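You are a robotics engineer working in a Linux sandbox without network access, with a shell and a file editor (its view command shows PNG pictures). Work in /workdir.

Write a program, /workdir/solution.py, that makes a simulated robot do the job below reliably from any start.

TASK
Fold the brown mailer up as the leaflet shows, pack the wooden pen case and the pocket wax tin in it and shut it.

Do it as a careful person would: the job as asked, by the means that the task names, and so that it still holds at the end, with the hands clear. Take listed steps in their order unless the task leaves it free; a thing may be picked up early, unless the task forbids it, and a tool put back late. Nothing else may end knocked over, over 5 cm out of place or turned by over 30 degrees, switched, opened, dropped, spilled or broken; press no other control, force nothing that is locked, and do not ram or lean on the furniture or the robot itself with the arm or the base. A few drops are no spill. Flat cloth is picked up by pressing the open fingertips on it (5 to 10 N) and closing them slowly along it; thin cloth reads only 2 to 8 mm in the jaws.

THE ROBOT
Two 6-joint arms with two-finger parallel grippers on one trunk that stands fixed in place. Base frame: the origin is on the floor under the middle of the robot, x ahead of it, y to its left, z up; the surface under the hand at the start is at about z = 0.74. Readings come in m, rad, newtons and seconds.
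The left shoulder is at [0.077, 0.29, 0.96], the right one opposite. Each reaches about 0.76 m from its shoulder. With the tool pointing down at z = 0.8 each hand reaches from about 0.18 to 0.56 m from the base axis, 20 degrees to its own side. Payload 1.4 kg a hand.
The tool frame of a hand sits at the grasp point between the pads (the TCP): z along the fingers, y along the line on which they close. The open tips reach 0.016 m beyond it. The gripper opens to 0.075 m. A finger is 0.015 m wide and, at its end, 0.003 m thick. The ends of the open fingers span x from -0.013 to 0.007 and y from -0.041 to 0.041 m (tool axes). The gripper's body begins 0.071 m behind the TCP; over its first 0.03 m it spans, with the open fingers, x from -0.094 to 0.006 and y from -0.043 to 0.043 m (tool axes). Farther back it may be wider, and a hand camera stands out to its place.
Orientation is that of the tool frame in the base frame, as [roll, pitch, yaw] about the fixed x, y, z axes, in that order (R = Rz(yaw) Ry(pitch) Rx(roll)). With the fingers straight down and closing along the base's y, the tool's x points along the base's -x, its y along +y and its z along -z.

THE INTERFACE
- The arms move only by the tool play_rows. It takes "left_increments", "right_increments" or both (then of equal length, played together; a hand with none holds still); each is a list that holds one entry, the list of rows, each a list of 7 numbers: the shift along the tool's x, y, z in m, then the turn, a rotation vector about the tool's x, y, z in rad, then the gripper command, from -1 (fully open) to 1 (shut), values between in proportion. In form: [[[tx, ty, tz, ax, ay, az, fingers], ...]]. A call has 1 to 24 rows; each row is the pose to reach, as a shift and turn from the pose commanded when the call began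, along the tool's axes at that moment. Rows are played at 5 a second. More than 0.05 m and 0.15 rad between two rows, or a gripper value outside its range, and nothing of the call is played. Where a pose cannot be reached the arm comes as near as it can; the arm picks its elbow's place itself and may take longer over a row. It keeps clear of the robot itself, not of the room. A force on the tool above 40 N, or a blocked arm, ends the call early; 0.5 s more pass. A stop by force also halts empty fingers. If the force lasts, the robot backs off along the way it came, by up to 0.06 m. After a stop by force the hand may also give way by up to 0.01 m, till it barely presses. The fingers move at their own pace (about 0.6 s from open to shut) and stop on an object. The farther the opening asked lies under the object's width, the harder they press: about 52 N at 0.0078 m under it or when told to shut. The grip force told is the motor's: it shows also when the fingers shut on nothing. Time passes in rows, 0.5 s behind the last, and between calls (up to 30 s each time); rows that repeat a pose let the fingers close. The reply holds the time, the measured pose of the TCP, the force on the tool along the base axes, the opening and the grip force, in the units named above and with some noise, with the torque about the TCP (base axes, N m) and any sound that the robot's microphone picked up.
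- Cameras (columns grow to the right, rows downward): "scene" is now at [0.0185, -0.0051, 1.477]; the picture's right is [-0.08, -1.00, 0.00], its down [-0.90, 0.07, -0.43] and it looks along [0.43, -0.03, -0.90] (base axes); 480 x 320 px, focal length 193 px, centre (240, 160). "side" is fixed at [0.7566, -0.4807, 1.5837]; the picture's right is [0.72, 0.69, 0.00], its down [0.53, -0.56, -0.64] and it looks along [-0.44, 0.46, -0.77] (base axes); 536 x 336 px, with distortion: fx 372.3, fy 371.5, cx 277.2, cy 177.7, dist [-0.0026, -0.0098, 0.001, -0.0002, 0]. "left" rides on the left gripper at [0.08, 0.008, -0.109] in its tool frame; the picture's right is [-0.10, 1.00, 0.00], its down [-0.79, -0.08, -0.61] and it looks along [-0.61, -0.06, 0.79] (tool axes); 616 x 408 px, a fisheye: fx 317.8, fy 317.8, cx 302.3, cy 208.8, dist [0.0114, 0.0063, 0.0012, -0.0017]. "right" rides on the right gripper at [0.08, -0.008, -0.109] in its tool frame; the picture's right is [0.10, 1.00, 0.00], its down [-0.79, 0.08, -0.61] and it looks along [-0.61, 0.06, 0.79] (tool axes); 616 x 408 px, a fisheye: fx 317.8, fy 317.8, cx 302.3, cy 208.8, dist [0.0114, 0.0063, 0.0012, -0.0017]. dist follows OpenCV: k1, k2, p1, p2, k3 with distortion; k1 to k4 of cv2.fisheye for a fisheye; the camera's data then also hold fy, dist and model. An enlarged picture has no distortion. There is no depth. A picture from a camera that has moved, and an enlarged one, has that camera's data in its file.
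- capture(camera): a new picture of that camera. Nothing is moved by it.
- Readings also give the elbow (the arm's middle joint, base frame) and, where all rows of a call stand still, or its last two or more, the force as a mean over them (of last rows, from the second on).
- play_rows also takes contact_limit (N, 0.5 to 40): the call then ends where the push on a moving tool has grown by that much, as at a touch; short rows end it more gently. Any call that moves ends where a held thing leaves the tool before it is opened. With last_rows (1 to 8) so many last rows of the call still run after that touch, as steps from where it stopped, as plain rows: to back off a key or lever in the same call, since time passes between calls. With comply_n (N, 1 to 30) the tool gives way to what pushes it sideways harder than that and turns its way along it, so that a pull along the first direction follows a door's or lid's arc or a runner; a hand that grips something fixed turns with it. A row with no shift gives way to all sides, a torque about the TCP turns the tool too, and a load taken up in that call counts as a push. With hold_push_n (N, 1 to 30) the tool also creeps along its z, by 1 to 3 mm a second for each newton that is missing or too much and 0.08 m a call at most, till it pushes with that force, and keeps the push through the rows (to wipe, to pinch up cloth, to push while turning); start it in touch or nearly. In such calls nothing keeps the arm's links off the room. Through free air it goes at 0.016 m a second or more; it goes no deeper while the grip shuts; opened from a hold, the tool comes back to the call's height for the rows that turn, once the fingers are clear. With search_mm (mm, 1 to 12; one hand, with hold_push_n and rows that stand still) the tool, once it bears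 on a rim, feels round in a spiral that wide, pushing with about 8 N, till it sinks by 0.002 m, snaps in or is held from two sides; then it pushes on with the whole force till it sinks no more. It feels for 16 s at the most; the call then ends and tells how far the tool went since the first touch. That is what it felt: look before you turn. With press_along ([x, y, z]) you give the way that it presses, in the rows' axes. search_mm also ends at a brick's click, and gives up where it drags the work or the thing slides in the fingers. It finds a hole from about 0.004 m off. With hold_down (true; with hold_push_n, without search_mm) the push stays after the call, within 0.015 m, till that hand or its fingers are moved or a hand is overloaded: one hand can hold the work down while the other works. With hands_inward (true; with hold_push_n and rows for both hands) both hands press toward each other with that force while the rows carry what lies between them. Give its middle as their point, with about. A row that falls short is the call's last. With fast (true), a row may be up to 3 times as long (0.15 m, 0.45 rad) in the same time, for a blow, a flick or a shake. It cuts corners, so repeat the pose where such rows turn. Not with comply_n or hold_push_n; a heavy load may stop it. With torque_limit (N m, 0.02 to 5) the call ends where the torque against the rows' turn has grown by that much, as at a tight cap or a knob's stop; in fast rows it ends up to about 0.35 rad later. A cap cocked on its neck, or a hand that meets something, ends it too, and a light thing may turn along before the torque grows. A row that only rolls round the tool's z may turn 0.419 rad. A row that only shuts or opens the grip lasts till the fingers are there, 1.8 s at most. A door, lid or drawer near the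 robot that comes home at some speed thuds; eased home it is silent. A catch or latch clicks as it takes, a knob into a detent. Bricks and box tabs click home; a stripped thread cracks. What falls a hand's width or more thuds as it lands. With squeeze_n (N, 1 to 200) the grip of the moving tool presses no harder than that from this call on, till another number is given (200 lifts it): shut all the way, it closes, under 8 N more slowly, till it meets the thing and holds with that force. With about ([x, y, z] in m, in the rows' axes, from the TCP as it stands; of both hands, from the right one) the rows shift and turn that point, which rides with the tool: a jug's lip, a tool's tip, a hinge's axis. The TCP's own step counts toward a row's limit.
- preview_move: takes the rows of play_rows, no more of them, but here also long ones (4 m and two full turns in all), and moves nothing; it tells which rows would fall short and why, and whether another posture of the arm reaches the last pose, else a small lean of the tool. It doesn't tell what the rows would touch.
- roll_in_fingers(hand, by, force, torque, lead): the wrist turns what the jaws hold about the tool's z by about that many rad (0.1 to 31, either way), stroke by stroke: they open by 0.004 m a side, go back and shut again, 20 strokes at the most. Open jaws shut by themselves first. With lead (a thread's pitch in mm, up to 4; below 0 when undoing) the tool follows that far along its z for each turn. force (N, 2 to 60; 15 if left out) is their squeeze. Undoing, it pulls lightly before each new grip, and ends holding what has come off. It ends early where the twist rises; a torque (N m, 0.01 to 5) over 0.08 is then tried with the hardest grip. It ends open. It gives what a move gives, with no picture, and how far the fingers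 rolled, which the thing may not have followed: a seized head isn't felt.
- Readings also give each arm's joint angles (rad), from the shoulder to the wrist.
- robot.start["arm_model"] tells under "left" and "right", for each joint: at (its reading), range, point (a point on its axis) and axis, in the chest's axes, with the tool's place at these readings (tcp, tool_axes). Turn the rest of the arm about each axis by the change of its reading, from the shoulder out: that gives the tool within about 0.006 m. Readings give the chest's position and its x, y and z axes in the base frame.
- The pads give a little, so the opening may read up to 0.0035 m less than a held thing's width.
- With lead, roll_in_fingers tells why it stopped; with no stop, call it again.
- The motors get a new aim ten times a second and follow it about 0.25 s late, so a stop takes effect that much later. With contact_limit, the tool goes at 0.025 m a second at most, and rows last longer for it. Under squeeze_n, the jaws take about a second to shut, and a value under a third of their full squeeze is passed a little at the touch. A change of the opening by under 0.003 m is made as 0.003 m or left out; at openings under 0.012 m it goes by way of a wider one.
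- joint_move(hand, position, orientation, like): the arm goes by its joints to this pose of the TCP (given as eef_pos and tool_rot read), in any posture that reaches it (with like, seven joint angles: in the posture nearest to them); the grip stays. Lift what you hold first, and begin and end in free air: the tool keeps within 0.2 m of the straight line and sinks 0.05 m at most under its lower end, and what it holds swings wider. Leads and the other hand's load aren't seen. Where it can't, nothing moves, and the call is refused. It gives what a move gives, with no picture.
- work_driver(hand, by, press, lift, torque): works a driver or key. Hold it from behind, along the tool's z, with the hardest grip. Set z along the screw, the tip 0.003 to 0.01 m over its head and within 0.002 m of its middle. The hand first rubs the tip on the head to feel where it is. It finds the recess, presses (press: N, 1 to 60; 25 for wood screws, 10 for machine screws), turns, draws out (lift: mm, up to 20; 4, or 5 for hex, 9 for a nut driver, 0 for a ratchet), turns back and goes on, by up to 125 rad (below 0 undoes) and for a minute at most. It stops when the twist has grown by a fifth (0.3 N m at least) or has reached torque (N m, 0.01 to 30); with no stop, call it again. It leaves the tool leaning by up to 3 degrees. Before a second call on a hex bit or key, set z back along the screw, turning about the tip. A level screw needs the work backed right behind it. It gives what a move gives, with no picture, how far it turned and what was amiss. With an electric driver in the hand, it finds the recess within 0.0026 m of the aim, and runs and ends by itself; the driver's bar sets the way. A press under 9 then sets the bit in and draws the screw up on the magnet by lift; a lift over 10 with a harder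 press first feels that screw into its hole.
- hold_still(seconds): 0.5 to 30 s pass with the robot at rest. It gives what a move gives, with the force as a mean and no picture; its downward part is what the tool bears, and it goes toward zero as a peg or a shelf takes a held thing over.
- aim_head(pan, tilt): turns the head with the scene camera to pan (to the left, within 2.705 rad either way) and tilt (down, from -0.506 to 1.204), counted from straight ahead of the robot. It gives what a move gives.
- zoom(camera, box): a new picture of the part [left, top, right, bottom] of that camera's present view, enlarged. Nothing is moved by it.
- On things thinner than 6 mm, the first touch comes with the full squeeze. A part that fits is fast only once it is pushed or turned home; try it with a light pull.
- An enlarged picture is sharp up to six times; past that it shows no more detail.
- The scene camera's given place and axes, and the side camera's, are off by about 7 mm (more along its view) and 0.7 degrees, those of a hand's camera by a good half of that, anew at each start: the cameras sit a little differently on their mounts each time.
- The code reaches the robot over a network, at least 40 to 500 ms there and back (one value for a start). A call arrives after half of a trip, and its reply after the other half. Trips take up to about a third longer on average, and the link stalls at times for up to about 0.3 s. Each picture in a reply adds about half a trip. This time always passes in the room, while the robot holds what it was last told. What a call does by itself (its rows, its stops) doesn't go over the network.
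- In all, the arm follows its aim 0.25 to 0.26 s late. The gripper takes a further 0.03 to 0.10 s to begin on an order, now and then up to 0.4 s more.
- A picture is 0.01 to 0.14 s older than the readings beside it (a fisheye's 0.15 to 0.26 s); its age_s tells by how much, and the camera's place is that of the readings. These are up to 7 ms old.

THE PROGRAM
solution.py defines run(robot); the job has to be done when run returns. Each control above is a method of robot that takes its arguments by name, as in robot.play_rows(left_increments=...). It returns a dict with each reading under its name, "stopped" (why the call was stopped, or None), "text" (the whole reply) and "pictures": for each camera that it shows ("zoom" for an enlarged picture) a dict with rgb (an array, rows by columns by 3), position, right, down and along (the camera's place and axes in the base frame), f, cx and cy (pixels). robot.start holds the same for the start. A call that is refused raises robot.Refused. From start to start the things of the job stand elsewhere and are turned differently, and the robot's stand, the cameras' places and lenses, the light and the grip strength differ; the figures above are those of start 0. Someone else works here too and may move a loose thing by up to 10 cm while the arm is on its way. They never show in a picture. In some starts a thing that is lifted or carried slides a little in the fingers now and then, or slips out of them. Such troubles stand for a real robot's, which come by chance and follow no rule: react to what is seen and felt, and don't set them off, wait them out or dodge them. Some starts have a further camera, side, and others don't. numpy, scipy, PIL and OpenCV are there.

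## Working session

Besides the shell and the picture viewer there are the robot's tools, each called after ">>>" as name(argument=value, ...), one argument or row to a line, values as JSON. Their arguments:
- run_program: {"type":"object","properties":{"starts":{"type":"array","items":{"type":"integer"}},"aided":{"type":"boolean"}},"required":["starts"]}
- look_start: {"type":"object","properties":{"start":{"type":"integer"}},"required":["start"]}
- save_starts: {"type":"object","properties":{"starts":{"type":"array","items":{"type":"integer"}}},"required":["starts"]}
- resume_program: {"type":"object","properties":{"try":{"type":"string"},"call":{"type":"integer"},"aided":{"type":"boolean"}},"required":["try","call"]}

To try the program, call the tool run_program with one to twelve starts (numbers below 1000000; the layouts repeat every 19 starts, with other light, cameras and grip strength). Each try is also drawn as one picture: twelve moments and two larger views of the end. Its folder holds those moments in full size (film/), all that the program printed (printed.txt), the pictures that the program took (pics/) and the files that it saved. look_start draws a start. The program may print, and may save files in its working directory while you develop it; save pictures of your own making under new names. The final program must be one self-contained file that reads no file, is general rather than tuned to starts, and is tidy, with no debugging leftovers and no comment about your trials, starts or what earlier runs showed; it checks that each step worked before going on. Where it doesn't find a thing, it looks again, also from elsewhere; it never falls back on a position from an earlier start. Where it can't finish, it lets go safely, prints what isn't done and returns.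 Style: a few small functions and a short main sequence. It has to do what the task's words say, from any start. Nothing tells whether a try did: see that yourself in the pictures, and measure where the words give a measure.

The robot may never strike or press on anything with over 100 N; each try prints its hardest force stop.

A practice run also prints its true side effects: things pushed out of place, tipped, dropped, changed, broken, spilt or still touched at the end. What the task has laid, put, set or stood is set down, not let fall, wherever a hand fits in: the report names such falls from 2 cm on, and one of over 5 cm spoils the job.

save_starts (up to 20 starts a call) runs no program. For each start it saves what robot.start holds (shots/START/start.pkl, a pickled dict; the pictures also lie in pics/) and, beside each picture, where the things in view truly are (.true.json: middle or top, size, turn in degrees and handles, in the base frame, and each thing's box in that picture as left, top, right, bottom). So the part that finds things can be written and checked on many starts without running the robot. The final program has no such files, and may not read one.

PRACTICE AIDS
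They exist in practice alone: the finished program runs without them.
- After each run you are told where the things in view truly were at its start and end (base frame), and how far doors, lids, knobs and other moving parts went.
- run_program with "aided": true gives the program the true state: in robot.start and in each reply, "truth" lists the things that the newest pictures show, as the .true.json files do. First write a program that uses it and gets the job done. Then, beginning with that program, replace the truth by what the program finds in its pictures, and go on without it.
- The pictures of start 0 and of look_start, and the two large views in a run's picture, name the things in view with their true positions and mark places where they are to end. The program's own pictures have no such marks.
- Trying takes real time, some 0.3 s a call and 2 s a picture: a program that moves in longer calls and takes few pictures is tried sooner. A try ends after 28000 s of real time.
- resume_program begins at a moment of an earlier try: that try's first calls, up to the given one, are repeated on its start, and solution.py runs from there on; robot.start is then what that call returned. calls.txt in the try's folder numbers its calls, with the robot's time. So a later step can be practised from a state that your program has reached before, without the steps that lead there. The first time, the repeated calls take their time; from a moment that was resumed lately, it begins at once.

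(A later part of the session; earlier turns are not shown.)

```bash
cd /workdir && cat src/fold.py
```

```text
# ---------------------------------------------------------------- moves that all steps use

def held(rig, arm, inward=0, ahead=0, spin=0):
    """A hand's orientation in the mailer's frame, squared to the mailer. With all three zero its fingers point down
    and close from side to side, and its camera faces the robot. Spin turns the camera outward; then the fingers tilt
    away from the robot and toward the other hand."""
    square = rot('z', -90 * round(heading(rig.box) / 90))
    return square @ rot('x', -arm.side * inward) @ rot('y', -ahead) @ rot('z', -arm.side * spin) @ DOWN


def raised(T, mm):
    return pose([0, 0, mm]) @ T


def drawn_back(T, mm):
    return T @ pose([0, 0, -mm])


def lowest(R, y=0):
    """The corner of the fingertip that meets the table first."""
    return np.array([np.interp(R[2, 0], [-0.1, 0.1], [6, -4]), y, 0])


def pad(R, width, way):
    """The tip of the pad of that finger which lies this way from the other."""
    return np.array([1, width / 2 * np.sign(R[:, 1] @ way), 0])


def parked(arm):
    return pose([265, 420 * arm.side, 940], rot('z', -68 * arm.side) @ DOWN)


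def park(rig, *arms):
    paths = {arm: arm.line(parked(arm), pace=42) for arm in arms or rig.arms if gap(arm.aim, parked(arm))[0] > 1}
    if paths:
        rig.play(paths)


def let_up(rig, *arms, height=25):
    for arm in arms:
        arm.force = np.zeros(3)
    rig.play({arm: arm.line(raised(arm.aim, 3), raised(arm.aim, 15), pace=12)
              + steps(raised(arm.aim, 15), raised(arm.aim, height), 25, 1) for arm in arms})


def recover(rig):
    """Lets go of whatever the hands hold and takes them clear of the work."""
    def withdraw(arm):
        back = drawn_back(arm.aim, 70)
        rig.go(arm, back, raised(back, max(TABLE + 150 - back[2, 3], 1)), pace=20)

    for arm in sorted(rig.arms, key=lambda arm: arm.width > 0 or arm.opening > 1):
        if gap(arm.aim, parked(arm))[0] > 30:
            for move in (lambda arm: rig.press(arm, 0), lambda arm: rig.grip(arm, min(arm.opening + 30, 75) * (arm.opening > 1)), withdraw):
                with suppress(Trouble):
                    move(arm)
        rig.jump(arm, parked(arm))


def hold(rig, arm, spot, R, newtons=18):
    """Presses down on this spot of the mailer with shut fingers."""
    tip = lowest(R)
    T = rig.at(spot + 11 * UP, R, tip)
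    rig.go(arm, raised(T, 110), T, width=0)
    rig.settle(arm, 2)
    rig.go(arm, raised(T, -12), pace=5)
    rig.press(arm, 5, tip)
    rig.press(arm, newtons, tip); show(rig, arm, 'hold')


def clamp(rig, arm, wall='side'):
    """Holds the mailer down by its front wall, or by the finished side wall at the hand's own end."""
    if wall == 'side':
        T = rig.at([97.3 * arm.u, -20, 35], held(rig, arm, 0, 25))
    else:
        T = rig.at([45 * arm.u, -57.5, 38], held(rig, arm, 15, 0, 90))
    rig.go(arm, raised(T, 110), raised(T, 45), width=40)
    rig.settle(arm, 2)
    rig.go(arm, T, pace=15)
    rig.grip(arm, 0, 30)
    rig.press(arm, 6 if wall == 'side' else 12); show(rig, arm, 'clamp')


def unclamp(rig, arm):
    rig.press(arm, 0)
    rig.grip(arm, 40)
    let_up(rig, arm, height=90)


def check_grip(arm, width, name):
    if abs(arm.opening - width + 1) > min(5, width / 2):
        raise Trouble(f'the {name} is not in the jaws')


def push(rig, name, angles, spot, R, newtons=0):
    """A row in which the shut fingertips push on this spot of a panel's outer face."""
    M = folded(name, {**rig.angles, **angles})
    p = apply(M, [*spot, -2.5])
    return rig.at([*p[:2], max(p[2], 6)], R), newtons * (rig.box @ M)[:3, 2]


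# ---------------------------------------------------------------- bringing the mailer round

def drag(rig):
    """Slides the flat blank toward its goal under one fingertip of each hand, set as far apart as they can be."""
    distance, angle = gap(rig.box, rig.goal)
    end = between(rig.box, rig.goal, min(1, 50 / (angle + 1e-6), 140 / (distance + 1e-6)))
    spots = np.array([(x, y, 3) for x in range(-210, 211, 10) for y in range(-100, 271, 10)
                      if cv2.pointPolygonTest(np.float32(OUTLINE), (x, y), True) > 17])
    tracks = np.array([apply(between(rig.box, end, u), spots) for u in np.linspace(0, 1, 17)])
    beyond = abs(tracks[..., 0] - tracks[..., 0].clip(*rig.free)).max(0)
    paths = {}
    for arm in rig.arms:
        track = tracks[:, np.argmax(arm.side * tracks[8, :, 1] - 5 * beyond - 0.1 * abs(tracks[8, :, 0] - end[0, 3]))]
        R = rot('x', -12 * arm.side) @ rot('y', -10) @ rot('z', -75 * arm.side) @ DOWN
        paths[arm], arm.width = [pose(p, R) for p in track], 0
    rig.play({arm: arm.line(raised(path[0], 70), raised(path[0], 12), pace=42) for arm, path in paths.items()})
    rig.play({arm: arm.line(path[0], pace=6) for arm, path in paths.items()})
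    rig.play({arm: [(path[0], -7 * UP)] * 2 for arm, path in paths.items()})
    leads = {arm: np.zeros(3) for arm in paths}
    for arm, path in paths.items():
        arm.force = arm.force + 3 * unit((path[1] - path[0])[:3, 3])
    for k in range(1, 23, 2):
        rig.play({arm: [pose(leads[arm]) @ T for T in path[k:k + 2] or path[-1:]] for arm, path in paths.items()})
        for arm in rig.arms: show(rig, arm, 'dragged %.0f %.0f' % (np.linalg.norm(leads[arm]), arm.force[2]))
        lags = {arm: (path[min(k + 1, 16)] - arm.now())[:3, 3] * [1, 1, 0] for arm, path in paths.items()}
        if k > 14 and max(map(np.linalg.norm, lags.values())) < 8:
            break
        for arm in rig.arms:
            leads[arm] = (leads[arm] + lags[arm] / 2).clip(-45, 45)
            arm.force[2] = np.clip(arm.force[2] + (arm.felt[2] - 8) / 4, -13, -6)
    rig.play({arm: [(pose(-leads[arm]) @ arm.aim, -4 * UP)] * 2 for arm in paths})
    rig.box = end
    let_up(rig, *rig.arms, height=60)


def carry(rig):
    """Takes the mailer by its front wall and slides it toward its goal, as far as one grip allows."""
    plans = []
    for arm in [arm for arm in rig.arms if rig.box[1, 1] * arm.side < 0.3]:
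        for u in (-1, 1):
            grip = pose([30 * u, -57.5, 35], rot('z', 90 + 90 * u) @ DOWN)
            path = [B @ grip for B in [rig.box] + steps(rig.box, rig.goal, 12, 5)]
            room = np.minimum.accumulate([margin(arm.side, T) for T in path])
            n = max((room > 0.1).sum(), 1)
            plans.append((n + min(room[n - 1], 0.9), arm, path[:n], grip))
    _, arm, path, grip = max(plans, key=lambda plan: plan[0])
    rig.go(arm, raised(path[0], 140), raised(path[0], 45), width=55)
    rig.go(arm, path[0], pace=15)
    rig.grip(arm, 0, 30); show(rig, arm, 'gripped')
    check_grip(arm, 3, 'front wall')
    rig.go(arm, *[raised(T, 4) for T in path], path[-1])
    rig.settle(arm, 3); show(rig, arm, 'carried')
    rig.grip(arm, 40)
    rig.box, rig.angles['front'] = path[-1] @ inv(grip), 89
    let_up(rig, arm, height=140)


# ---------------------------------------------------------------- the front and back walls

def crease_axes(name):
    """A flat panel's crease: its axis, and the level direction that leads from it out across the panel."""
    axis = np.array([*PANELS[name][2], 0.0])
    return axis, np.cross(UP, axis)


def along(rig, x):
    """The mailer's X of a spot on a long wall that lies this far beyond the working line, away from the robot."""
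    return np.sign(rig.box[0, 0]) * (x + np.clip(385 - rig.box[0, 3], 0, 45))


def pry(rig, arm, name, x, y, newtons=26):
    """Lifts a flat flap. One fingertip presses the card down beyond the crease; the other stands on the table, grips
    the flap's edge and takes it up as the hand leans in."""
    axis, out = crease_axes(name)
    R = rot(axis, -3.5) @ held(rig, arm, 0, 25)
    tip = lowest(R, -37 * np.sign(R[:, 1] @ out))
    spot = np.array([along(rig, x), y, 0]) - 68 * out
    rig.go(arm, rig.at(spot + 90 * UP, R, tip), rig.at(spot + 12 * UP, R, tip), width=75, squeeze_n=16)
    rig.settle(arm)
    rig.go(arm, rig.at(spot + 3 * UP, R, tip), pace=5)
    rig.press(arm, newtons / 2, tip * [1, -0.3, 1])
    rig.press(arm, newtons, tip * [1, 0.25, 1]); show(rig, arm, 'pressed')
    rig.grip(arm, 0, 16); show(rig, arm, 'gripped')
    for share in (0.5, 0.75):
        rig.press(arm, newtons, tip * [1, share, 1])
    if arm.opening > 52:
        arm.point = tip = tip * [1, arm.opening / 75, 1]
        p = apply(inv(rig.box) @ arm.aim, tip)
        rig.go(arm, *[rig.at(p, rot(axis, a) @ R, tip) for a in np.linspace(0, 45, 13)[1:]]); show(rig, arm, 'lean')
        rig.angles[name] = 17
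    rig.grip(arm, min(arm.opening + 10, 75))
    rig.press(arm, 3, tip)
    let_up(rig, arm, height=70); show(rig, arm, 'open')


def bearing(rig, arm, name):
    """The angle to which the fingertips have pushed this wall."""
    p = apply(inv(rig.box), arm.now()[:3, 3]) - [*PANELS[name][1], 1.5]
    return np.degrees(np.arctan2(p[2], p @ crease_axes(name)[1]))


def overbend(rig, arm, name, row, give):
    """Leans on a wall till it lies far over, and stays there while the crease sets."""
    newtons = 9
    for _ in range(6):
        rig.play({arm: [row(WALL_BEND, newtons)] * 2}); show(rig, arm, 'bend %.0f %.0f' % (newtons, bearing(rig, arm, name)))
        short = WALL_BEND - bearing(rig, arm, name)
        if short < 1.5:
            break
        newtons = min(newtons + short / give, 26)
    rig.play({arm: [row(WALL_BEND, 0.7 * newtons)]})
    rig.call('hold_still', seconds=10); show(rig, arm, 'dwell')
    rig.play({arm: [row(a) for a in np.linspace(WALL_BEND, 55, 12)]}); show(rig, arm, 'out')
    rig.angles[name] = 86


WALL_BEND = 146


def raise_front(rig, arm):
    """The fingers slide under the pried front wall and fold it far over, so that it springs back to upright."""
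    def row(a, newtons=0, r=46):
        R = held(rig, arm, np.interp(a, [35, 130], [58, 30]), 5)
        return push(rig, 'front', {'front': a}, (along(rig, 25), -57.5 - r), R, newtons)

    other = rig.other(arm)
    hold(rig, other, (along(rig, -10), 35, 3), held(rig, other, 45, 5))
    rig.go(arm, raised(row(0, r=80)[0], 70), row(0, r=80)[0], width=0)
    rig.settle(arm)
    rig.go(arm, row(0, r=42)[0], pace=10); show(rig, arm, 'under')
    rig.play({arm: [row(a, min(a / 6, 7)) for a in np.linspace(12, WALL_BEND, 24)]})
    overbend(rig, arm, 'front', row, 1.2)
    rig.go(arm, pose(-rig.box[:3, 1] * 30) @ raised(arm.aim, 50), pace=20)
    let_up(rig, other, height=90)


def raise_back(rig, arm):
    """The fingers slide under the pried tuck and lift the lid, then fold the back wall far over."""
    def lift(a, y=215, newtons=2.0):
        R = held(rig, arm, np.interp(a, [20, 100], [58, 45]), 5)
        return push(rig, 'lid', {'back': a, 'lid': min(a / 3, 9)}, (along(rig, -20), y), R, newtons)

    def row(a, newtons=0):
        R = held(rig, arm, np.interp(a, [80, 150], [58, 35]), 5)
        return push(rig, 'back', {'back': a}, (along(rig, -20), 57.5 + 46), R, newtons)

    other = rig.other(arm)
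    hold(rig, other, (along(rig, 35), -12, 3), held(rig, other, 30, 5), 20)
    if rig.angles['back'] < 35:
        rig.go(arm, raised(lift(0, 305)[0], 70), lift(0, 305)[0], width=0)
        rig.settle(arm)
        rig.go(arm, lift(0, 262)[0], pace=10); show(rig, arm, 'under')
        rig.play({arm: [lift(a, np.interp(a, [3, 30], [255, 200])) for a in np.linspace(3, 105, 20)]}); show(rig, arm, 'lifted')
        rig.play({arm: [lift(a, 200, 0) for a in np.linspace(95, 25, 9)]})
    else:
        rig.go(arm, raised(lift(25, 310, 0)[0], 60), lift(15, 310, 0)[0], lift(20, 200, 0)[0], width=0)
    rig.go(arm, row(35)[0], pace=15); show(rig, arm, 'under')
    rig.play({arm: [row(a, np.interp(a, [45, 100, 140], [0, 6, 9])) for a in np.linspace(40, WALL_BEND, 22)]})
    overbend(rig, arm, 'back', row, 0.6)
    rig.angles['lid'] = -22
    rig.go(arm, pose(rig.box[:3, 1] * 130) @ arm.aim)
    let_up(rig, other, height=16)
    rig.go(other, drawn_back(other.aim, 90), pace=25)


# ---------------------------------------------------------------- the ears and the side walls

def hold_floor(rig, arm):
    hold(rig, arm, (47 * arm.u, 0, 3), held(rig, arm, 25, 10, 90))


def turn_ear(rig, arm, wall):
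    """Pushes an ear round into the box, so far that it springs back to square."""
    name, v = f'{arm.name} {wall} ear', 1 if wall == 'back' else -1

    def row(a, newtons=0):
        u = np.interp(a, [80, 150], [0, 1])
        R = held(rig, arm, *((55 - 5 * u, 25, 45 * u) if wall == 'back' else (36 + 10 * u, 24 - 30 * u, 85)))
        return push(rig, name, {name: a}, (139 * arm.u, np.interp(a, [0, 70], [72, 84]) * v), R, newtons)

    start = pose(rig.box[:3, 1] * (37 + 12 * v) * v) @ row(0)[0]
    rig.go(arm, raised(drawn_back(start, 70), 70), drawn_back(start, 70), start, width=0)
    rig.settle(arm, 3)
    rig.go(arm, row(0)[0], pace=15); show(rig, arm, 'at ear')
    rig.play({arm: [row(a, 1.5) for a in np.linspace(5, 150, 18)]}); show(rig, arm, 'in')
    rig.call('hold_still', seconds=4)
    rig.play({arm: [row(a) for a in np.linspace(150, 45, 9)]}); show(rig, arm, 'out')
    rig.go(arm, drawn_back(arm.aim, 70), raised(drawn_back(arm.aim, 70), 70))


def turn_ears(rig, arm):
    hold_floor(rig, rig.other(arm))
    for wall in ('back', 'front'):
        if rig.angles[f'{arm.name} {wall} ear'] < 76:
            turn_ear(rig, arm, wall)
    let_up(rig, rig.other(arm), height=110)


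def rock(rig, arm):
    """Takes the mailer by its front wall and tips it toward the hand's own end, so that the table bends that side up."""
    grip = pose([30 * arm.u, -57.5, 28], held(rig, arm, 5, 0, 90))
    path = [rig.box @ about(np.array([100.7 * arm.u, 0, 0]), 'y', a * arm.u) @ grip for a in np.linspace(0, 38, 8)]
    rig.go(arm, raised(path[0], 150), raised(path[0], 50), width=55)
    rig.go(arm, path[0], pace=15)
    rig.grip(arm, 0)
    rig.play({arm: [(T, -3 * UP) for T in path + path[-1:] * 4]}); show(rig, arm, 'tipped')
    rig.play({arm: [(T, 0 * UP) for T in path[::-1]]})
    rig.settle(arm, 2)
    rig.grip(arm, 40)
    let_up(rig, arm, height=130); show(rig, arm, 'rocked')


def right_back(rig, arm):
    """Nudges the lid's wing from behind till the back wall stands upright."""
    name, R = arm.name + ' wing', held(rig, arm, 58, 0, 50)
    rows = [push(rig, name, {'back': a}, (125 * arm.u, 185), R)[0] for a in np.linspace(rig.angles['back'] - 10, 94, 8)]
    rig.go(arm, raised(drawn_back(rows[0], 70), 40), drawn_back(rows[0], 70), rows[0], width=0)
    rig.go(arm, *rows, pace=12)
    rig.settle(arm, 2); show(rig, arm, 'upright')
    rig.go(arm, rows[-3], drawn_back(rows[-3], 80))


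def rolled(rig, arm, a, newtons=0, x=None):
    """A row in which the inner fingertip has rolled a side wall through this angle in all."""
    end, over = arm.name, np.interp(a, [0, 115, 270], [0, 25, 180])
    top = min(0.9 * over, 90)
    M = folded(end + ' inner', {end + ' outer': a - over, end + ' top': top, end + ' inner': over - top})
    p = apply(M, [(x or np.interp(a, [190, 235], [194, 222])) * arm.u, 0, 0])
    R = held(rig, arm, np.interp(a, [20, 115, 180], [58, 35, 0]), np.interp(a, [20, 115], [5, 25]))
    width = np.interp(a, [70, 115, 185, 215, 245], [0, 60, 56, 54, 36])
    force = (rig.box @ M)[:3, 2] if a < 186 else -UP
    return rig.at([*p[:2], max(p[2], 6)], R, pad(R, width, [-arm.u, 0, 0])), newtons * force, width


def roll_flat_side(rig, arm):
    """The fingers slide under a side, raise it and fold its inner wall over the ears."""
    start = rolled(rig, arm, 0, x=250)[0]
    rig.go(arm, raised(start, 70), start, width=0, squeeze_n=200)
    rig.settle(arm)
    rig.go(arm, rolled(rig, arm, 3)[0], pace=12); show(rig, arm, 'under')
    rig.play({arm: [rolled(rig, arm, a, np.interp(a, [0, 30, 100, 135], [0, 2, 2, 6.5])) for a in np.linspace(8, 190, 36)]})


def roll_curled_side(rig, arm):
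    """Raises a side that has sprung back out: the jaws reach round its curl, and the lower one pushes."""
    name = arm.name + ' outer'

    def row(a, newtons=0):
        R = held(rig, arm, np.interp(a, [50, 92], [58, 35]), np.interp(a, [50, 92], [5, 20]))
        M = folded(name, {name: a})
        p = apply(M, [146 * arm.u, 0, -1])
        return rig.at([*p[:2], max(p[2], 7)], R, pad(R, 72, [arm.u, 0, 0])), newtons * (rig.box @ M)[:3, 2], 72

    first = max(rig.angles[name] - 12, 0)
    start = pose(rig.box[:3, 0] * 45 * arm.u) @ row(first)[0]
    rig.go(arm, raised(start, 70), start, width=72, squeeze_n=200)
    rig.settle(arm)
    rig.go(arm, row(first)[0], pace=12); show(rig, arm, 'round')
    rig.play({arm: [row(a, np.interp(a, [first, 90], [0, 4])) for a in np.linspace(first, 92, 14)]}); show(rig, arm, 'raised')
    end, force, width = rolled(rig, arm, 205, 4)
    rig.play({arm: [(T, force, width) for T in steps(arm.aim, end, 6, 4)]})


def astride(rig, arm, z, inward=0, roll=0):
    """The hand's pose with a finger on each face of a side wall; roll tips it inward about the wall's top."""
    T = pose([(97.3 - inward) * arm.u, 0, z], held(rig, arm, 0, 25))
    return rig.box @ about(np.array([102 * arm.u, 0, 62]), 'y', -roll * arm.u) @ T


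def pinch_side(rig, arm):
    rig.go(arm, astride(rig, arm, 21), width=18)
    rig.grip(arm, 7); show(rig, arm, 'pinched')
    if arm.opening > 11.5:
        rig.grip(arm, 0, 45); show(rig, arm, 'pinched')


def seat(rig, arm):
    """Tips the jaws on a pinched wall, so that the inner one draws the tabs down into their slots."""
    inward = np.sign(arm.aim[:3, 1] @ rig.box[:3, 0]) * -arm.u
    rig.press(arm, 15); show(rig, arm, 'press')
    for roll in (4, 8, 11, 14, 17, 20):
        if rig.clicks < 2:
            arm.point = np.array([0, 3.5 * roll * inward, 0])
            rig.go(arm, astride(rig, arm, 21, 0, roll), pace=8); show(rig, arm, 'roll %d' % roll)
    arm.point = np.zeros(3)
    rig.go(arm, astride(rig, arm, 21), pace=12); show(rig, arm, 'upright')
    rig.press(arm, 3); show(rig, arm, 'eased')
    rig.grip(arm, 20)
    rig.play({arm: [(astride(rig, arm, 21 + 3 * u, -12 * u), 0 * UP, 20 + 55 * u) for u in np.linspace(0, 1, 8)]})
    let_up(rig, arm, height=110); show(rig, arm, 'away')


def fold_side(rig, arm):
    other, angles = rig.other(arm), rig.angles
    second = other.name in rig.latched
    clamp(rig, other) if second else hold_floor(rig, other)
    if not second and angles['back'] < 85:
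        right_back(rig, arm)
    rig.clicks = 0
    curled = angles[arm.name + ' top'] + angles[arm.name + ' inner'] > 60
    roll_curled_side(rig, arm) if curled else roll_flat_side(rig, arm); show(rig, arm, 'over')
    angles.update({arm.name + ' outer': 90, arm.name + ' top': 80, arm.name + ' inner': 100})
    rig.play({arm: [rolled(rig, arm, a, np.interp(a, [195, 235], [6, 4])) for a in np.linspace(205 if curled else 194, 245, 14)]}); show(rig, arm, 'down')
    rig.go(arm, astride(rig, arm, 18, 10), width=32); show(rig, arm, 'low')
    if not second:
        rig.press(other, 9, other.point)
    pinch_side(rig, arm)
    unclamp(rig, other) if second else let_up(rig, other, height=110)
    park(rig, other)
    seat(rig, arm)


def press_side(rig, arm):
    """Presses a side wall's top down flat; tabs that haven't clicked yet do so now."""
    hold(rig, arm, (96 * arm.u, -4, 64), held(rig, arm, 0, 8, 90), 22)
    if rig.clicks < 2:
        rig.press(arm, 28, arm.point)
    let_up(rig, arm, height=60); show(rig, arm, 'topped')
    if rig.clicks < 2:
        rig.go(arm, astride(rig, arm, 110), astride(rig, arm, 70), width=35)
        rig.settle(arm, 2)
        rig.go(arm, astride(rig, arm, 26), pace=15)
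        pinch_side(rig, arm)
        seat(rig, arm)
    else:
        rig.latched.add(arm.name)


def finish_side(rig, arm):
    """Does what a side wall needs next."""
    outer = rig.angles[arm.name + ' outer']
    (rock if outer < 8 else fold_side if outer < 80 else press_side)(rig, arm)
```

```bash
cd /workdir && cat src/pack.py src/lid.py src/dbg.py src/go.py tt.py sum.sh seg.sh
```

```text
# ---------------------------------------------------------------- the pen case and the tin
# An item's frame lies under its middle; the pen case's X runs along it.

WIDTH = {'pen case': 36, 'tin': 51}
LEAN = {'pen case': 30, 'tin': 20}


def grasp(name):
    """The hand's pose round an item, in the item's frame, with the camera on the side of -X."""
    return pose([0, 0, 5], rot('y', -LEAN[name]) @ DOWN) @ pose([-4, 0, -5 * np.sin(np.radians(LEAN[name]))])


def turnings(name, T):
    """The poses in which an item looks the same as in T."""
    return [T @ slide([0, 0, a]) for a in range(0, 360, 15 if name == 'tin' else 180)]


def plan_move(rig, name, goals):
    """The arm, and the item's first and last pose, that leave the joints most room."""
    def room(arm, T):
        nearest = apply(T @ grasp(name), [[100, 0, -125], [-44, 0, -180], [-94, 0, -75]])[:, 0].min()
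        return min((nearest - 175) / 150, *(margin(arm.side, raised(T @ grasp(name), z)) for z in (0, 60)))

    plans = [(arm, *(max(poses, key=lambda T: room(arm, T)) for poses in (turnings(name, rig.items[name]), goals(arm))))
             for arm in rig.arms]
    return max(plans, key=lambda plan: min(room(plan[0], plan[1]), 0.3) + 1e-3 * plan[0].side * plan[1][1, 3])


def pick(rig, arm, name, item):
    rig.go(arm, raised(item @ grasp(name), 130), raised(item @ grasp(name), 55), width=75)
    rig.settle(arm, 2)
    item = look_closely(rig, arm, name, item)
    rig.go(arm, raised(item @ grasp(name), 30), pace=20)
    rig.go(arm, item @ grasp(name), pace=12)
    rig.settle(arm, 2); show(rig, arm, 'round')
    rig.grip(arm, 0, 30); show(rig, arm, 'gripped')
    check_grip(arm, WIDTH[name], name)
    rig.go(arm, raised(arm.aim, 12), pace=8)


def put_down(rig, arm, name, T):
    rig.go(arm, raised(T, 7), pace=15)
    rig.settle(arm, 2)
    rig.go(arm, T, pace=4); show(rig, arm, 'down')
    rig.go(arm, raised(T, max((arm.now() - T)[2, 3], 0)))
    rig.grip(arm, WIDTH[name] + 12)
    rig.go(arm, raised(T, 30), pace=10)


def in_the_way(rig, name):
    ends = apply(rig.items[name], np.outer([-1, 1], [57 * (name == 'pen case'), 0, 0]))
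    return abs(ends[:, 1]).min() < 412


def set_aside(rig, name):
    """Moves an item out to its own side of the table, just clear of the top."""
    arm, item, goal = plan_move(rig, name, lambda arm: [pose([420, 440 * arm.side, TABLE])])
    pick(rig, arm, name, item)
    rig.go(arm, raised(goal @ grasp(name), 14), pace=25); show(rig, arm, 'carried')
    check_grip(arm, WIDTH[name], name)
    put_down(rig, arm, name, goal @ grasp(name))
    rig.go(arm, raised(arm.aim, 50))


def in_box(rig, name):
    return apply(inv(rig.box), rig.items[name][:3, 3])


def packed(rig, name):
    x, y, z = in_box(rig, name)
    return abs(x) < 70 and abs(y) < 42


def pack(rig, name):
    """Carries an item round the front of the lid and sets it down in the box."""
    def goals(arm):
        return [rig.box @ (pose([0, 2, 3], rot('z', 90 + 90 * arm.u)) if name == 'pen case' else pose([0, -20, 3], rot('z', 90)))]

    arm, item, goal = plan_move(rig, name, goals)
    pick(rig, arm, name, item)
    T = goal @ grasp(name)
    beside = pose(rig.box[:3, :3] @ [260 * arm.u, -25, 0]) @ T
    rig.go(arm, raised(beside, 15), pace=25)
    check_grip(arm, WIDTH[name], name)
    T = goal @ look_in_hand(rig, arm, name)
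    rig.go(arm, raised(beside, 75), pose(rig.box[:3, 1] * -15) @ raised(T, 80), raised(T, 75), pace=28); show(rig, arm, 'over')
    check_grip(arm, WIDTH[name], name)
    T = goal @ look_in_hand(rig, arm, name)
    rig.go(arm, raised(T, 75))
    rig.settle(arm, 2)
    put_down(rig, arm, name, T)
    rig.go(arm, raised(arm.aim, 110))


def push_back(rig, arm):
    """Slides the pen case against the back wall, to make room for the tin."""
    R = held(rig, arm, 15, 5, 90)
    x, y, _ = in_box(rig, 'pen case')
    start = rig.at([x, max(y - 29, -32), 11], R)
    rig.go(arm, raised(start, 110), raised(start, 25), width=0)
    rig.settle(arm, 2)
    rig.go(arm, start, pace=12)
    rig.go(arm, rig.at([x, 19, 11], R), pace=5)
    rig.settle(arm, 2); show(rig, arm, 'pushed')
    rig.go(arm, rig.at([x, -5, 14], R), rig.at([x, -5, 120], R))
# ---------------------------------------------------------------- the lid

def sideways(arm, lean):
    """A hand's orientation in the flat blank's axes for pinching a flap of the lid: the fingers point toward the
    back wall and lean in from the hand's own end."""
    return rot('z', -arm.u * lean) @ np.array([[arm.u, 0, 0], [0, 0, -1], [0, arm.u, 0]])


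def crease_tuck(rig, arm):
    """Pinches the tuck from above and folds it toward the lid."""
    def grip(lid, tuck):
        M = folded('tuck', {**rig.angles, 'lid': lid, 'tuck': tuck})
        return rig.box @ M @ pose([57 * arm.u, 262, 1.5], sideways(arm, 30))

    lid = rig.angles['lid']
    path = [grip(np.interp(a, [40, 85, 122], [max(lid, -22), -26, -50]), a) for a in np.linspace(40, 122, 16)]
    start = pose(grip(lid, rig.angles['tuck'])[:3, 3], path[0][:3, :3])
    clamp(rig, rig.other(arm))
    rig.go(arm, raised(drawn_back(start, 55), 15), drawn_back(start, 55), width=65)
    rig.settle(arm, 3)
    rig.go(arm, start, pace=15)
    rig.grip(arm, 0, 25); show(rig, arm, 'pinched')
    rig.play({arm: path})
    rig.settle(arm, 3); show(rig, arm, 'folded')
    rig.call('hold_still', seconds=6)
    rig.play({arm: path[:4:-1]}); show(rig, arm, 'back')
    rig.grip(arm, 60)
    rig.go(arm, drawn_back(arm.aim, 60), raised(drawn_back(arm.aim, 80), 20), pace=20)
    rig.angles.update(lid=-20, tuck=62)
    park(rig, arm)
    unclamp(rig, rig.other(arm))


def bend_wing(rig, arm):
    """Pinches a wing from the side and turns it forward."""
    name = arm.name + ' wing'

    def grip(lid, a):
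        M = folded(name, {**rig.angles, 'lid': lid, name: a})
        return rig.box @ M @ pose([120 * arm.u, 176, 1.5], sideways(arm, 66))

    path = [grip(np.interp(a, [20, 60], [-6, -15]), a) for a in np.linspace(max(rig.angles[name], 10), 100, 14)]
    start = pose(grip(rig.angles['lid'], rig.angles[name])[:3, 3], path[0][:3, :3])
    rig.go(arm, raised(drawn_back(start, 60), 40), drawn_back(start, 50), width=60)
    rig.settle(arm, 3)
    rig.go(arm, start, pace=15)
    rig.grip(arm, 0, 35); show(rig, arm, 'pinched')
    rig.play({arm: path}); show(rig, arm, 'turned')
    rig.call('hold_still', seconds=4)
    rig.play({arm: path[:6:-1]})
    rig.grip(arm, 40); show(rig, arm, 'open')
    rig.go(arm, drawn_back(arm.aim, 55), pace=20)
    rig.angles.update({'lid': -16, name: 55})


def pinch_wing(rig, arm):
    """One fingertip pushes a bent wing round; the other goes behind the lid, and they pinch the fold flat."""
    name = arm.name + ' wing'
    R = folded('lid', {'back': 90, 'lid': max(rig.angles['lid'], -8)})[:3, :3] @ sideways(arm, 76)

    def row(a, newtons=0, off=0):
        p = apply(folded(name, {**rig.angles, name: a}), [128 * arm.u, 168, -1 - off])
        width = 39 * np.sin(np.radians(max(a, 90))) + np.interp(a, [110, 165], [22, 6])
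        return rig.at(p, R, pad(R, width, [0, -1, 0])), rig.box[:3, 0] * -arm.u * newtons, width

    start = row(rig.angles[name] - 5, 0, 10)[0]
    rig.go(arm, drawn_back(start, 45), start, width=62, squeeze_n=20)
    rig.settle(arm, 2); show(rig, arm, 'before')
    sweep = np.linspace(rig.angles[name], 165, 20)
    rig.play({arm: [row(a, np.interp(a, [50, 100, 140, 165], [0, 2.5, 2, 0])) for a in sweep]}); show(rig, arm, 'swept')
    rig.grip(arm, 0, 20); show(rig, arm, 'pinched')
    rig.call('hold_still', seconds=4)
    rig.play({arm: [row(a) for a in np.linspace(160, 75, 11)]}); show(rig, arm, 'out')
    rig.go(arm, drawn_back(arm.aim, 60))
    rig.angles[name] = 96


def crease_wing(rig, arm):
    clamp(rig, rig.other(arm), 'front')
    if rig.angles[arm.name + ' wing'] < 45:
        bend_wing(rig, arm)
    pinch_wing(rig, arm)
    unclamp(rig, rig.other(arm))


def shut_lid(rig, arm):
    """One fingertip folds the tuck down and the other goes behind the lid. The jaws ride on that ridge, keeping the
    tuck bent, till it has entered the box; then the hind fingertip presses the lid home."""
    def spot(name, y, lid, tuck=114):
        return apply(folded(name, {**rig.angles, 'lid': lid, 'tuck': tuck}), [25 * arm.u, y, -0.5])

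    def row(p, way, ahead, width, forward, down):
        R = rot('x', ahead) @ held(rig, arm, 20, 0, 90)
        return rig.at(p, R, pad(R, width, [0, way, 0]) + lowest(R)), rig.box[:3, :3] @ [0, -forward, -down], width

    def onto(u):
        lid, tuck = np.interp(u, [0, 1], [start, middle]), np.interp(u, [0, 0.8], [rig.angles['tuck'], 114])
        return row(spot('tuck', 263 + 5 * u, lid, tuck), -1, np.interp(lid, [-20, 0], [15, 0]), np.interp(u, [0.65, 1], [72, 46]), 0, 1 + 4 * u)

    def riding(lid):
        p = spot('tuck', np.interp(lid, [5, 35], [268, 273]), lid)
        return row(p, -1, np.interp(lid, [25, 66], [0, 30]), 46, np.interp(lid, [5, 60], [0.4, -1.2]), np.interp(lid, [5, 40], [5, 4]))

    def pressing(lid, u, down):
        return row(spot('lid', 189 + 6 * u, lid), 1, np.interp(u, [0, 0.5, 1], [30, 15, 8]), np.interp(u, [0, 0.4, 1], [46, 50, 72]),
                   np.interp(lid, [66, 72, 90], [-0.5, 1.5, 0]), down)

    start = rig.angles['lid']
    middle = max(5, start + 12)
    T = onto(0)[0]
    rig.go(arm, pose(rig.box[:3, 1] * -50) @ raised(T, 40), raised(T, 20), width=72, squeeze_n=25)
    rig.settle(arm, 2)
    rig.go(arm, T, pace=8)
    rig.play({arm: [onto(u) for u in np.linspace(0, 0.65, 9)]}); show(rig, arm, 'onto')
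    rig.play({arm: [onto(u) for u in np.linspace(0.7, 1, 7)]}); show(rig, arm, 'astride')
    rig.play({arm: [riding(a) for a in np.linspace(middle, max(middle, 45), 14)]}); show(rig, arm, 'riding')
    rig.settle(arm, 5, 2)
    rig.play({arm: [riding(a) for a in np.linspace(max(middle, 47), 56, 4)]}); show(rig, arm, 'bent')
    rig.play({arm: [riding(a) for a in np.linspace(58, 66, 5)]}); show(rig, arm, 'bent')
    rig.play({arm: [pressing(67 + 8 * min(2 * u, 1), u, 4.5 + u) for u in np.linspace(0, 1, 10)]}); show(rig, arm, 'open')
    rig.play({arm: [pressing(a, 1, 6) for a in np.linspace(76, 90, 7)] + [pressing(90, 1, 12)] * 2}); show(rig, arm, 'home')
    rig.call('hold_still', seconds=12)
    let_up(rig, arm, height=70); show(rig, arm, 'away')
    rig.angles.update(lid=90, tuck=89)
import pickle, time, glob
OUT = open('out.txt', 'w', buffering=1)
np.set_printoptions(precision=1, suppress=True, linewidth=220)
LOG = []
NAMES = {'front wall': 'front', 'back wall': 'back', 'lid': 'lid', 'tuck flap': 'tuck'}
for _e in ('left', 'right'):
    NAMES.update({f'{_e} {a}': f'{_e} {b}' for a, b in [('front ear', 'front ear'), ('back ear', 'back ear'), ('outer wall', 'outer'), ('wall top', 'top'), ('inner wall', 'inner'), ('lid wing', 'wing')]})


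def say(*a, **k):
    print(*a, file=OUT, **k)


_call = Rig.call


def _logged(self, control, **kw):
    r = _call(self, control, **kw)
    self.n = getattr(self, 'n', 0) + 1
    self.last = {k: v for k, v in r.items() if k != 'pictures'} if 'left_eef_pos' in r else {**getattr(self, 'last', {}), 'truth': r.get('truth')}
    if not hasattr(self, 'tr'): self.tr, self.things = {}, {}
    self.fresh = set()
    for t in r.get('truth') or []:
        self.things[t['name']] = t
        if 'now' in t:
            self.tr[NAMES[t['name'][13:]]] = t['now']; self.fresh.add(NAMES[t['name'][13:]])
    for l in r['text'].split('\n'):
        if 'out of reach' in l or 'sound' in l or 'heard' in l or 'click' in l: say(self.n, '!!', l[:400])
    extra = set(r) - getattr(self, 'keys', set(r)) - {'truth'}; self.keys = getattr(self, 'keys', set()) | set(r)
    extra = {k for k in extra if 'mean force' not in k and 'times' not in k and 'allow a turn' not in k and 'stopped in' not in k and 'taken' not in k and 'heard' not in k and 'out of reach' not in k}
    if extra: say(self.n, 'KEYS', {k: r[k] for k in extra})
    if r.get('stopped'): say(self.n, 'STOPPED', r['stopped'])
    if r.get('pictures'):
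        LOG.append(dict(n=self.n, control=control, kw=kw, pictures=r['pictures'], tr=dict(self.tr), fresh=set(self.fresh), things=dict(self.things), box=self.box.copy(), angles=dict(self.angles),
                        arms=[{k: v for k, v in vars(a).items() if k != 'view'} for a in self.arms], extra={k: getattr(self, k) for k in ('head', 'truth0', 'box0') if hasattr(self, k)}))
    return r


Rig.call = _logged


def short(n):
    return ''.join(w[0] for w in n.split()) if ' ' in n else n


def truth_pose(rig):
    t = rig.things['brown mailer']
    return pose([t['centre'][0] * 1000, t['centre'][1] * 1000, TABLE], rot('z', t['yaw']))


def truth_box(rig):
    return rig.box0 @ inv(rig.truth0) @ truth_pose(rig)


def state(rig, full=False):
    if not rig.things: return ''
    d = inv(rig.box) @ truth_box(rig) if hasattr(rig, 'box0') else np.eye(4)
    t = rig.things['brown mailer']
    if not hasattr(rig, 'told') or full: rig.told = {}
    news = {k: v for k, v in rig.tr.items() if abs(v - rig.told.get(k, 0)) > 1.4}
    rig.told.update(news)
    return ' '.join('%s%s%.0f' % (short(k), '=' if k in rig.fresh else '~', v) for k, v in news.items()) + ' box%+.0f,%+.0f,%+.0f' % (d[0, 3], d[1, 3], heading(d)) + (' tilt%d' % t['tilt'] if t['tilt'] else '')


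def fmt(v):
    return ','.join('%d' % round(x) for x in v)


def show(rig, arm, tag=''):
    T = arm.now()
    R = rig.box[:3, :3].T
    say(rig.n, tag, arm.name[0], fmt(apply(inv(rig.box), T[:3, 3])), 'e', fmt(R @ (T - arm.aim)[:3, 3]),
        'F', fmt(R @ rig.last[arm.name + '_wrist_force']), 'w%.0f g%.0f' % (arm.opening, rig.last[arm.name + '_grip_force']), state(rig))


def plain(o):
    return {k: ('View', vars(v)) if isinstance(v, View) else v for k, v in vars(o).items() if k not in ('robot', 'arms', 'left', 'right')}


def revive(d):
    for k, v in d.items():
        if isinstance(v, tuple) and len(v) == 2 and isinstance(v[0], str) and v[0] == 'View':
            d[k] = View.__new__(View); vars(d[k]).update(v[1])
    return d


def save(rig, name=None):
    pickle.dump(LOG, open('log.pkl', 'wb'))
    if name:
        pickle.dump((plain(rig), [plain(a) for a in rig.arms]), open(f'state_{name}.pkl', 'wb'))
        say('STATE', name, 'call', rig.n)


def load(robot, run, name):
    rig = Rig(robot)
    d, arms = pickle.load(open(f'/workdir/runs/{run}/state_{name}.pkl', 'rb'))
    vars(rig).update(revive(d))
    rig.latched |= {e for e in SIDE if f"the {e} side wall" in getattr(rig, "finished", ())}
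    for a, v in zip(rig.arms, arms):
        vars(a).update(revive(v))
        if 'cmd' in v and 'sent' not in v: a.sent = v['cmd'] @ inv(TIP)
    return rig


def peek(rig, p=(0, 0, 30), half=75):
    u = rig.scene.pixels(apply(rig.box, p))
    rig.call('zoom', camera='scene', box=[int(u[0] - half), int(u[1] - half / 1.5), int(u[0] + half), int(u[1] + half / 1.5)])


def guarded(rig, f, *a):
    try:
        f(rig, *a)
    except Trouble as e:
        say('TROUBLE', e)
    except Exception:
        import traceback; say('\n'.join(l[:150] for l in traceback.format_exc().split('\n') if '~~' not in l and '^^' not in l))
    say(state(rig, True))
    save(rig, "end")
_until = until


def until(rig, what, *a, **k):
    rig.finished = getattr(rig, 'finished', set())
    if what in STOP_AT: bring(rig); raise Unfinished('STOP ' + what)
    if what not in rig.finished:
        _until(rig, what, *a, **k)
        rig.finished.add(what)


def once(rig, what):
    new = what not in rig.finished
    rig.finished.add(what)
    return new


def stage(rig, what):
    say('##', what, 'call', rig.n, 't=%.0f' % rig.last['time'])
    pickle.dump((plain(rig), [plain(a) for a in rig.arms]), open(f'state_{rig.n}.pkl', 'wb'))


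def main(rig):
    try:
        if not hasattr(rig, 'scene'): start_up(rig)
        job(rig)
        say('DONE')
    except Unfinished as e:
        say('UNFINISHED', e)


STOP_AT = ()


def run(robot):
    guarded(Rig(robot), main)
import os; os.environ['OMP_NUM_THREADS']='1'; os.environ['OPENBLAS_NUM_THREADS']='1'
from dev import *
cv2.setNumThreads(1)
exec(open('/workdir/src/track.py').read())
def short(n): return ''.join(w[0] for w in n.split()) if ' ' in n else n
def truebox(e):
    t=e['things']['brown mailer']; return e['extra']['box0']@inv(e['extra']['truth0'])@pose([t['centre'][0]*1000,t['centre'][1]*1000,TABLE],rot('z',t['yaw']))
def cases(run):
    L=pickle.load(open(f'/workdir/runs/{run}/log.pkl','rb'))
    Z=[e for e in L if e['control']=='zoom' and e['kw']['camera']=='scene' and 'box0' in e['extra']]
    v=View(Z[0]['pictures']['zoom']); B=Z[0]['extra']['box0']
    cam,info,n=fit_rim(v,inv(B)@v.T,(25,12,6,3,3)); head=B@cam@inv(v.T)
    S=sorted(int(f.split('_')[-1][:-4]) for f in glob.glob(f'/workdir/runs/{run}/state_[0-9]*.pkl'))
    out=[]; prev=Z[0]; global BACK; f=View(L[0]['pictures']['scene']); f.T=head@f.T; BACK=brown_besides(f,B)
    for e in Z:
        k=[s for s in S if s<e['n']]
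        loose=pickle.load(open(f'/workdir/runs/{run}/state_{k[-1]}.pkl','rb'))[0].get('loose',set()) if k else set()
        v=View(e['pictures']['zoom']); v.T=head@v.T
        out.append((e,v,set(loose),prev)); prev=e
    print(run,'head',n,((head@View(Z[0]['pictures']['zoom']).T)-View(Z[0]['pictures']['zoom']).T)[:3,3],'%.1f'%gap(head,np.eye(4))[1])
    return out
def overlay(v,box,angles):
    im=sketch(v,box,angles); o=cv2.resize(v.rgb,None,fx=2,fy=2).clip(0,255).astype(np.uint8); im=cv2.resize(im,None,fx=2,fy=2,interpolation=0)
    m=np.uint8(im>0); o[m!=cv2.erode(m,np.ones((3,3)))]=(0,0,255); o[im>1]=(0,255,0); return o[:,:,::-1]
if __name__=='__main__':
    mode=sys.argv[1]
    for run in sys.argv[2:]:
        C=cases(run); last=None; errs=[]
        for e,v,loose,prev in C:
            key=(round(e['things']['brown mailer']['centre'][0],3),tuple(round(a) for a in e['tr'].values()))
            if key==last: continue
            last=key; t=time.time()
            b0,a0=(e['box'],e['angles']) if mode=='e' else (truebox(prev),{**e['angles'],**{k:prev['tr'].get(k,0) for k in loose}})
            before={**e['angles'],**{k:prev['tr'].get(k,0) for k in loose}}
            if any(k.endswith('outer') for k in loose) or abs(abs(heading(b0))-90)>20: loose={k for k in loose if not (k.endswith('ear'))}
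            for k in a0:
                if k not in loose: a0[k]=before[k]=e['tr'].get(k,0)
            b,a,q=track(v,BACK,b0,[a0,before] if mode=='e' and max([abs(a0[k]-before[k]) for k in a0])>8 else [a0],loose)
            d=inv(truebox(e))@b; errs.append([d[0,3],d[1,3],heading(d)])
            tr=e['tr']; bad=[]
            for k in loose:
                if k.endswith('top') or k.endswith('inner') and a[k.replace('inner','outer')]>80: continue
                x,y=(a[k]+a[k.replace('inner','top')],tr[k]+tr[k.replace('inner','top')]) if k.endswith('inner') else (a[k],tr.get(k,0))
                if abs(x-y)>(12 if k.endswith('inner') else 7 if k in ('lid','tuck') and abs(a['back'])>30 else 4): bad.append('%s %.0f/%.0f'%(short(k),x,y))
            if bad or np.hypot(*d[:2,3])>2.5 or abs(heading(d))>1.2 or q<0.75:
                print('  ',e['n'],'%.1f,%.1f,%.1f q%.2f'%(d[0,3],d[1,3],heading(d),q),*sorted(bad),'%.0fs'%(time.time()-t),flush=True)
                cv2.imwrite(f'my/t_{run}_{e["n"]}.png',overlay(v,b,a))
        print('   n',len(errs),'median',np.median(errs,0),'spread',np.percentile(abs(errs-np.median(errs,0)),90,axis=0))
#!/bin/bash
# sum.sh n: short summary of the last n runs
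cd /workdir; for d in $(ls -d runs/* | sort -V | tail -${1:-1}); do echo "=== $d"; grep -E '^##|LOOK|TROUBLE|UNFIN|DONE|STOPPED|KEYS|!!|Error|File|MOVED' $d/out.txt | grep -v 'left the tool' | grep -v 'stops so far' | grep -v 'TROUBLE stopped' | sed -E 's/ \(the readings.*//; s/; the commanded.*//; s/stopped in //; s/the force on the tool passed its limit at//; s/approached as far.*: row [0-9]+ //; s/->box.[0-2],.[0-2],.[01]$//' | sed -E 's/ t=[0-9]+//; s/## (the )?//; s/ call / @/; s/^[0-9]+ LOOK */ ->/; s/[0-9]+ !! heard: //' | tr '\n' ' ' | sed 's/  */ /g' | cut -c1-2600; echo; done
#!/bin/bash
# seg.sh RUN from to: lines of out.txt between two stage calls
cd /workdir; awk -v a=$2 -v b=${3:-99999} '/^##/{c=$(NF-1)+0; on=(c>=a && c<b)} on' runs/$1/out.txt | sed -E 's/ \(the readings.*//; s/; the commanded.*//; s/stopped in //; s/the force on the tool passed its limit at//' | grep -v 'stops so far' | grep -v '^TROUBLE row' | cut -c1-150
```

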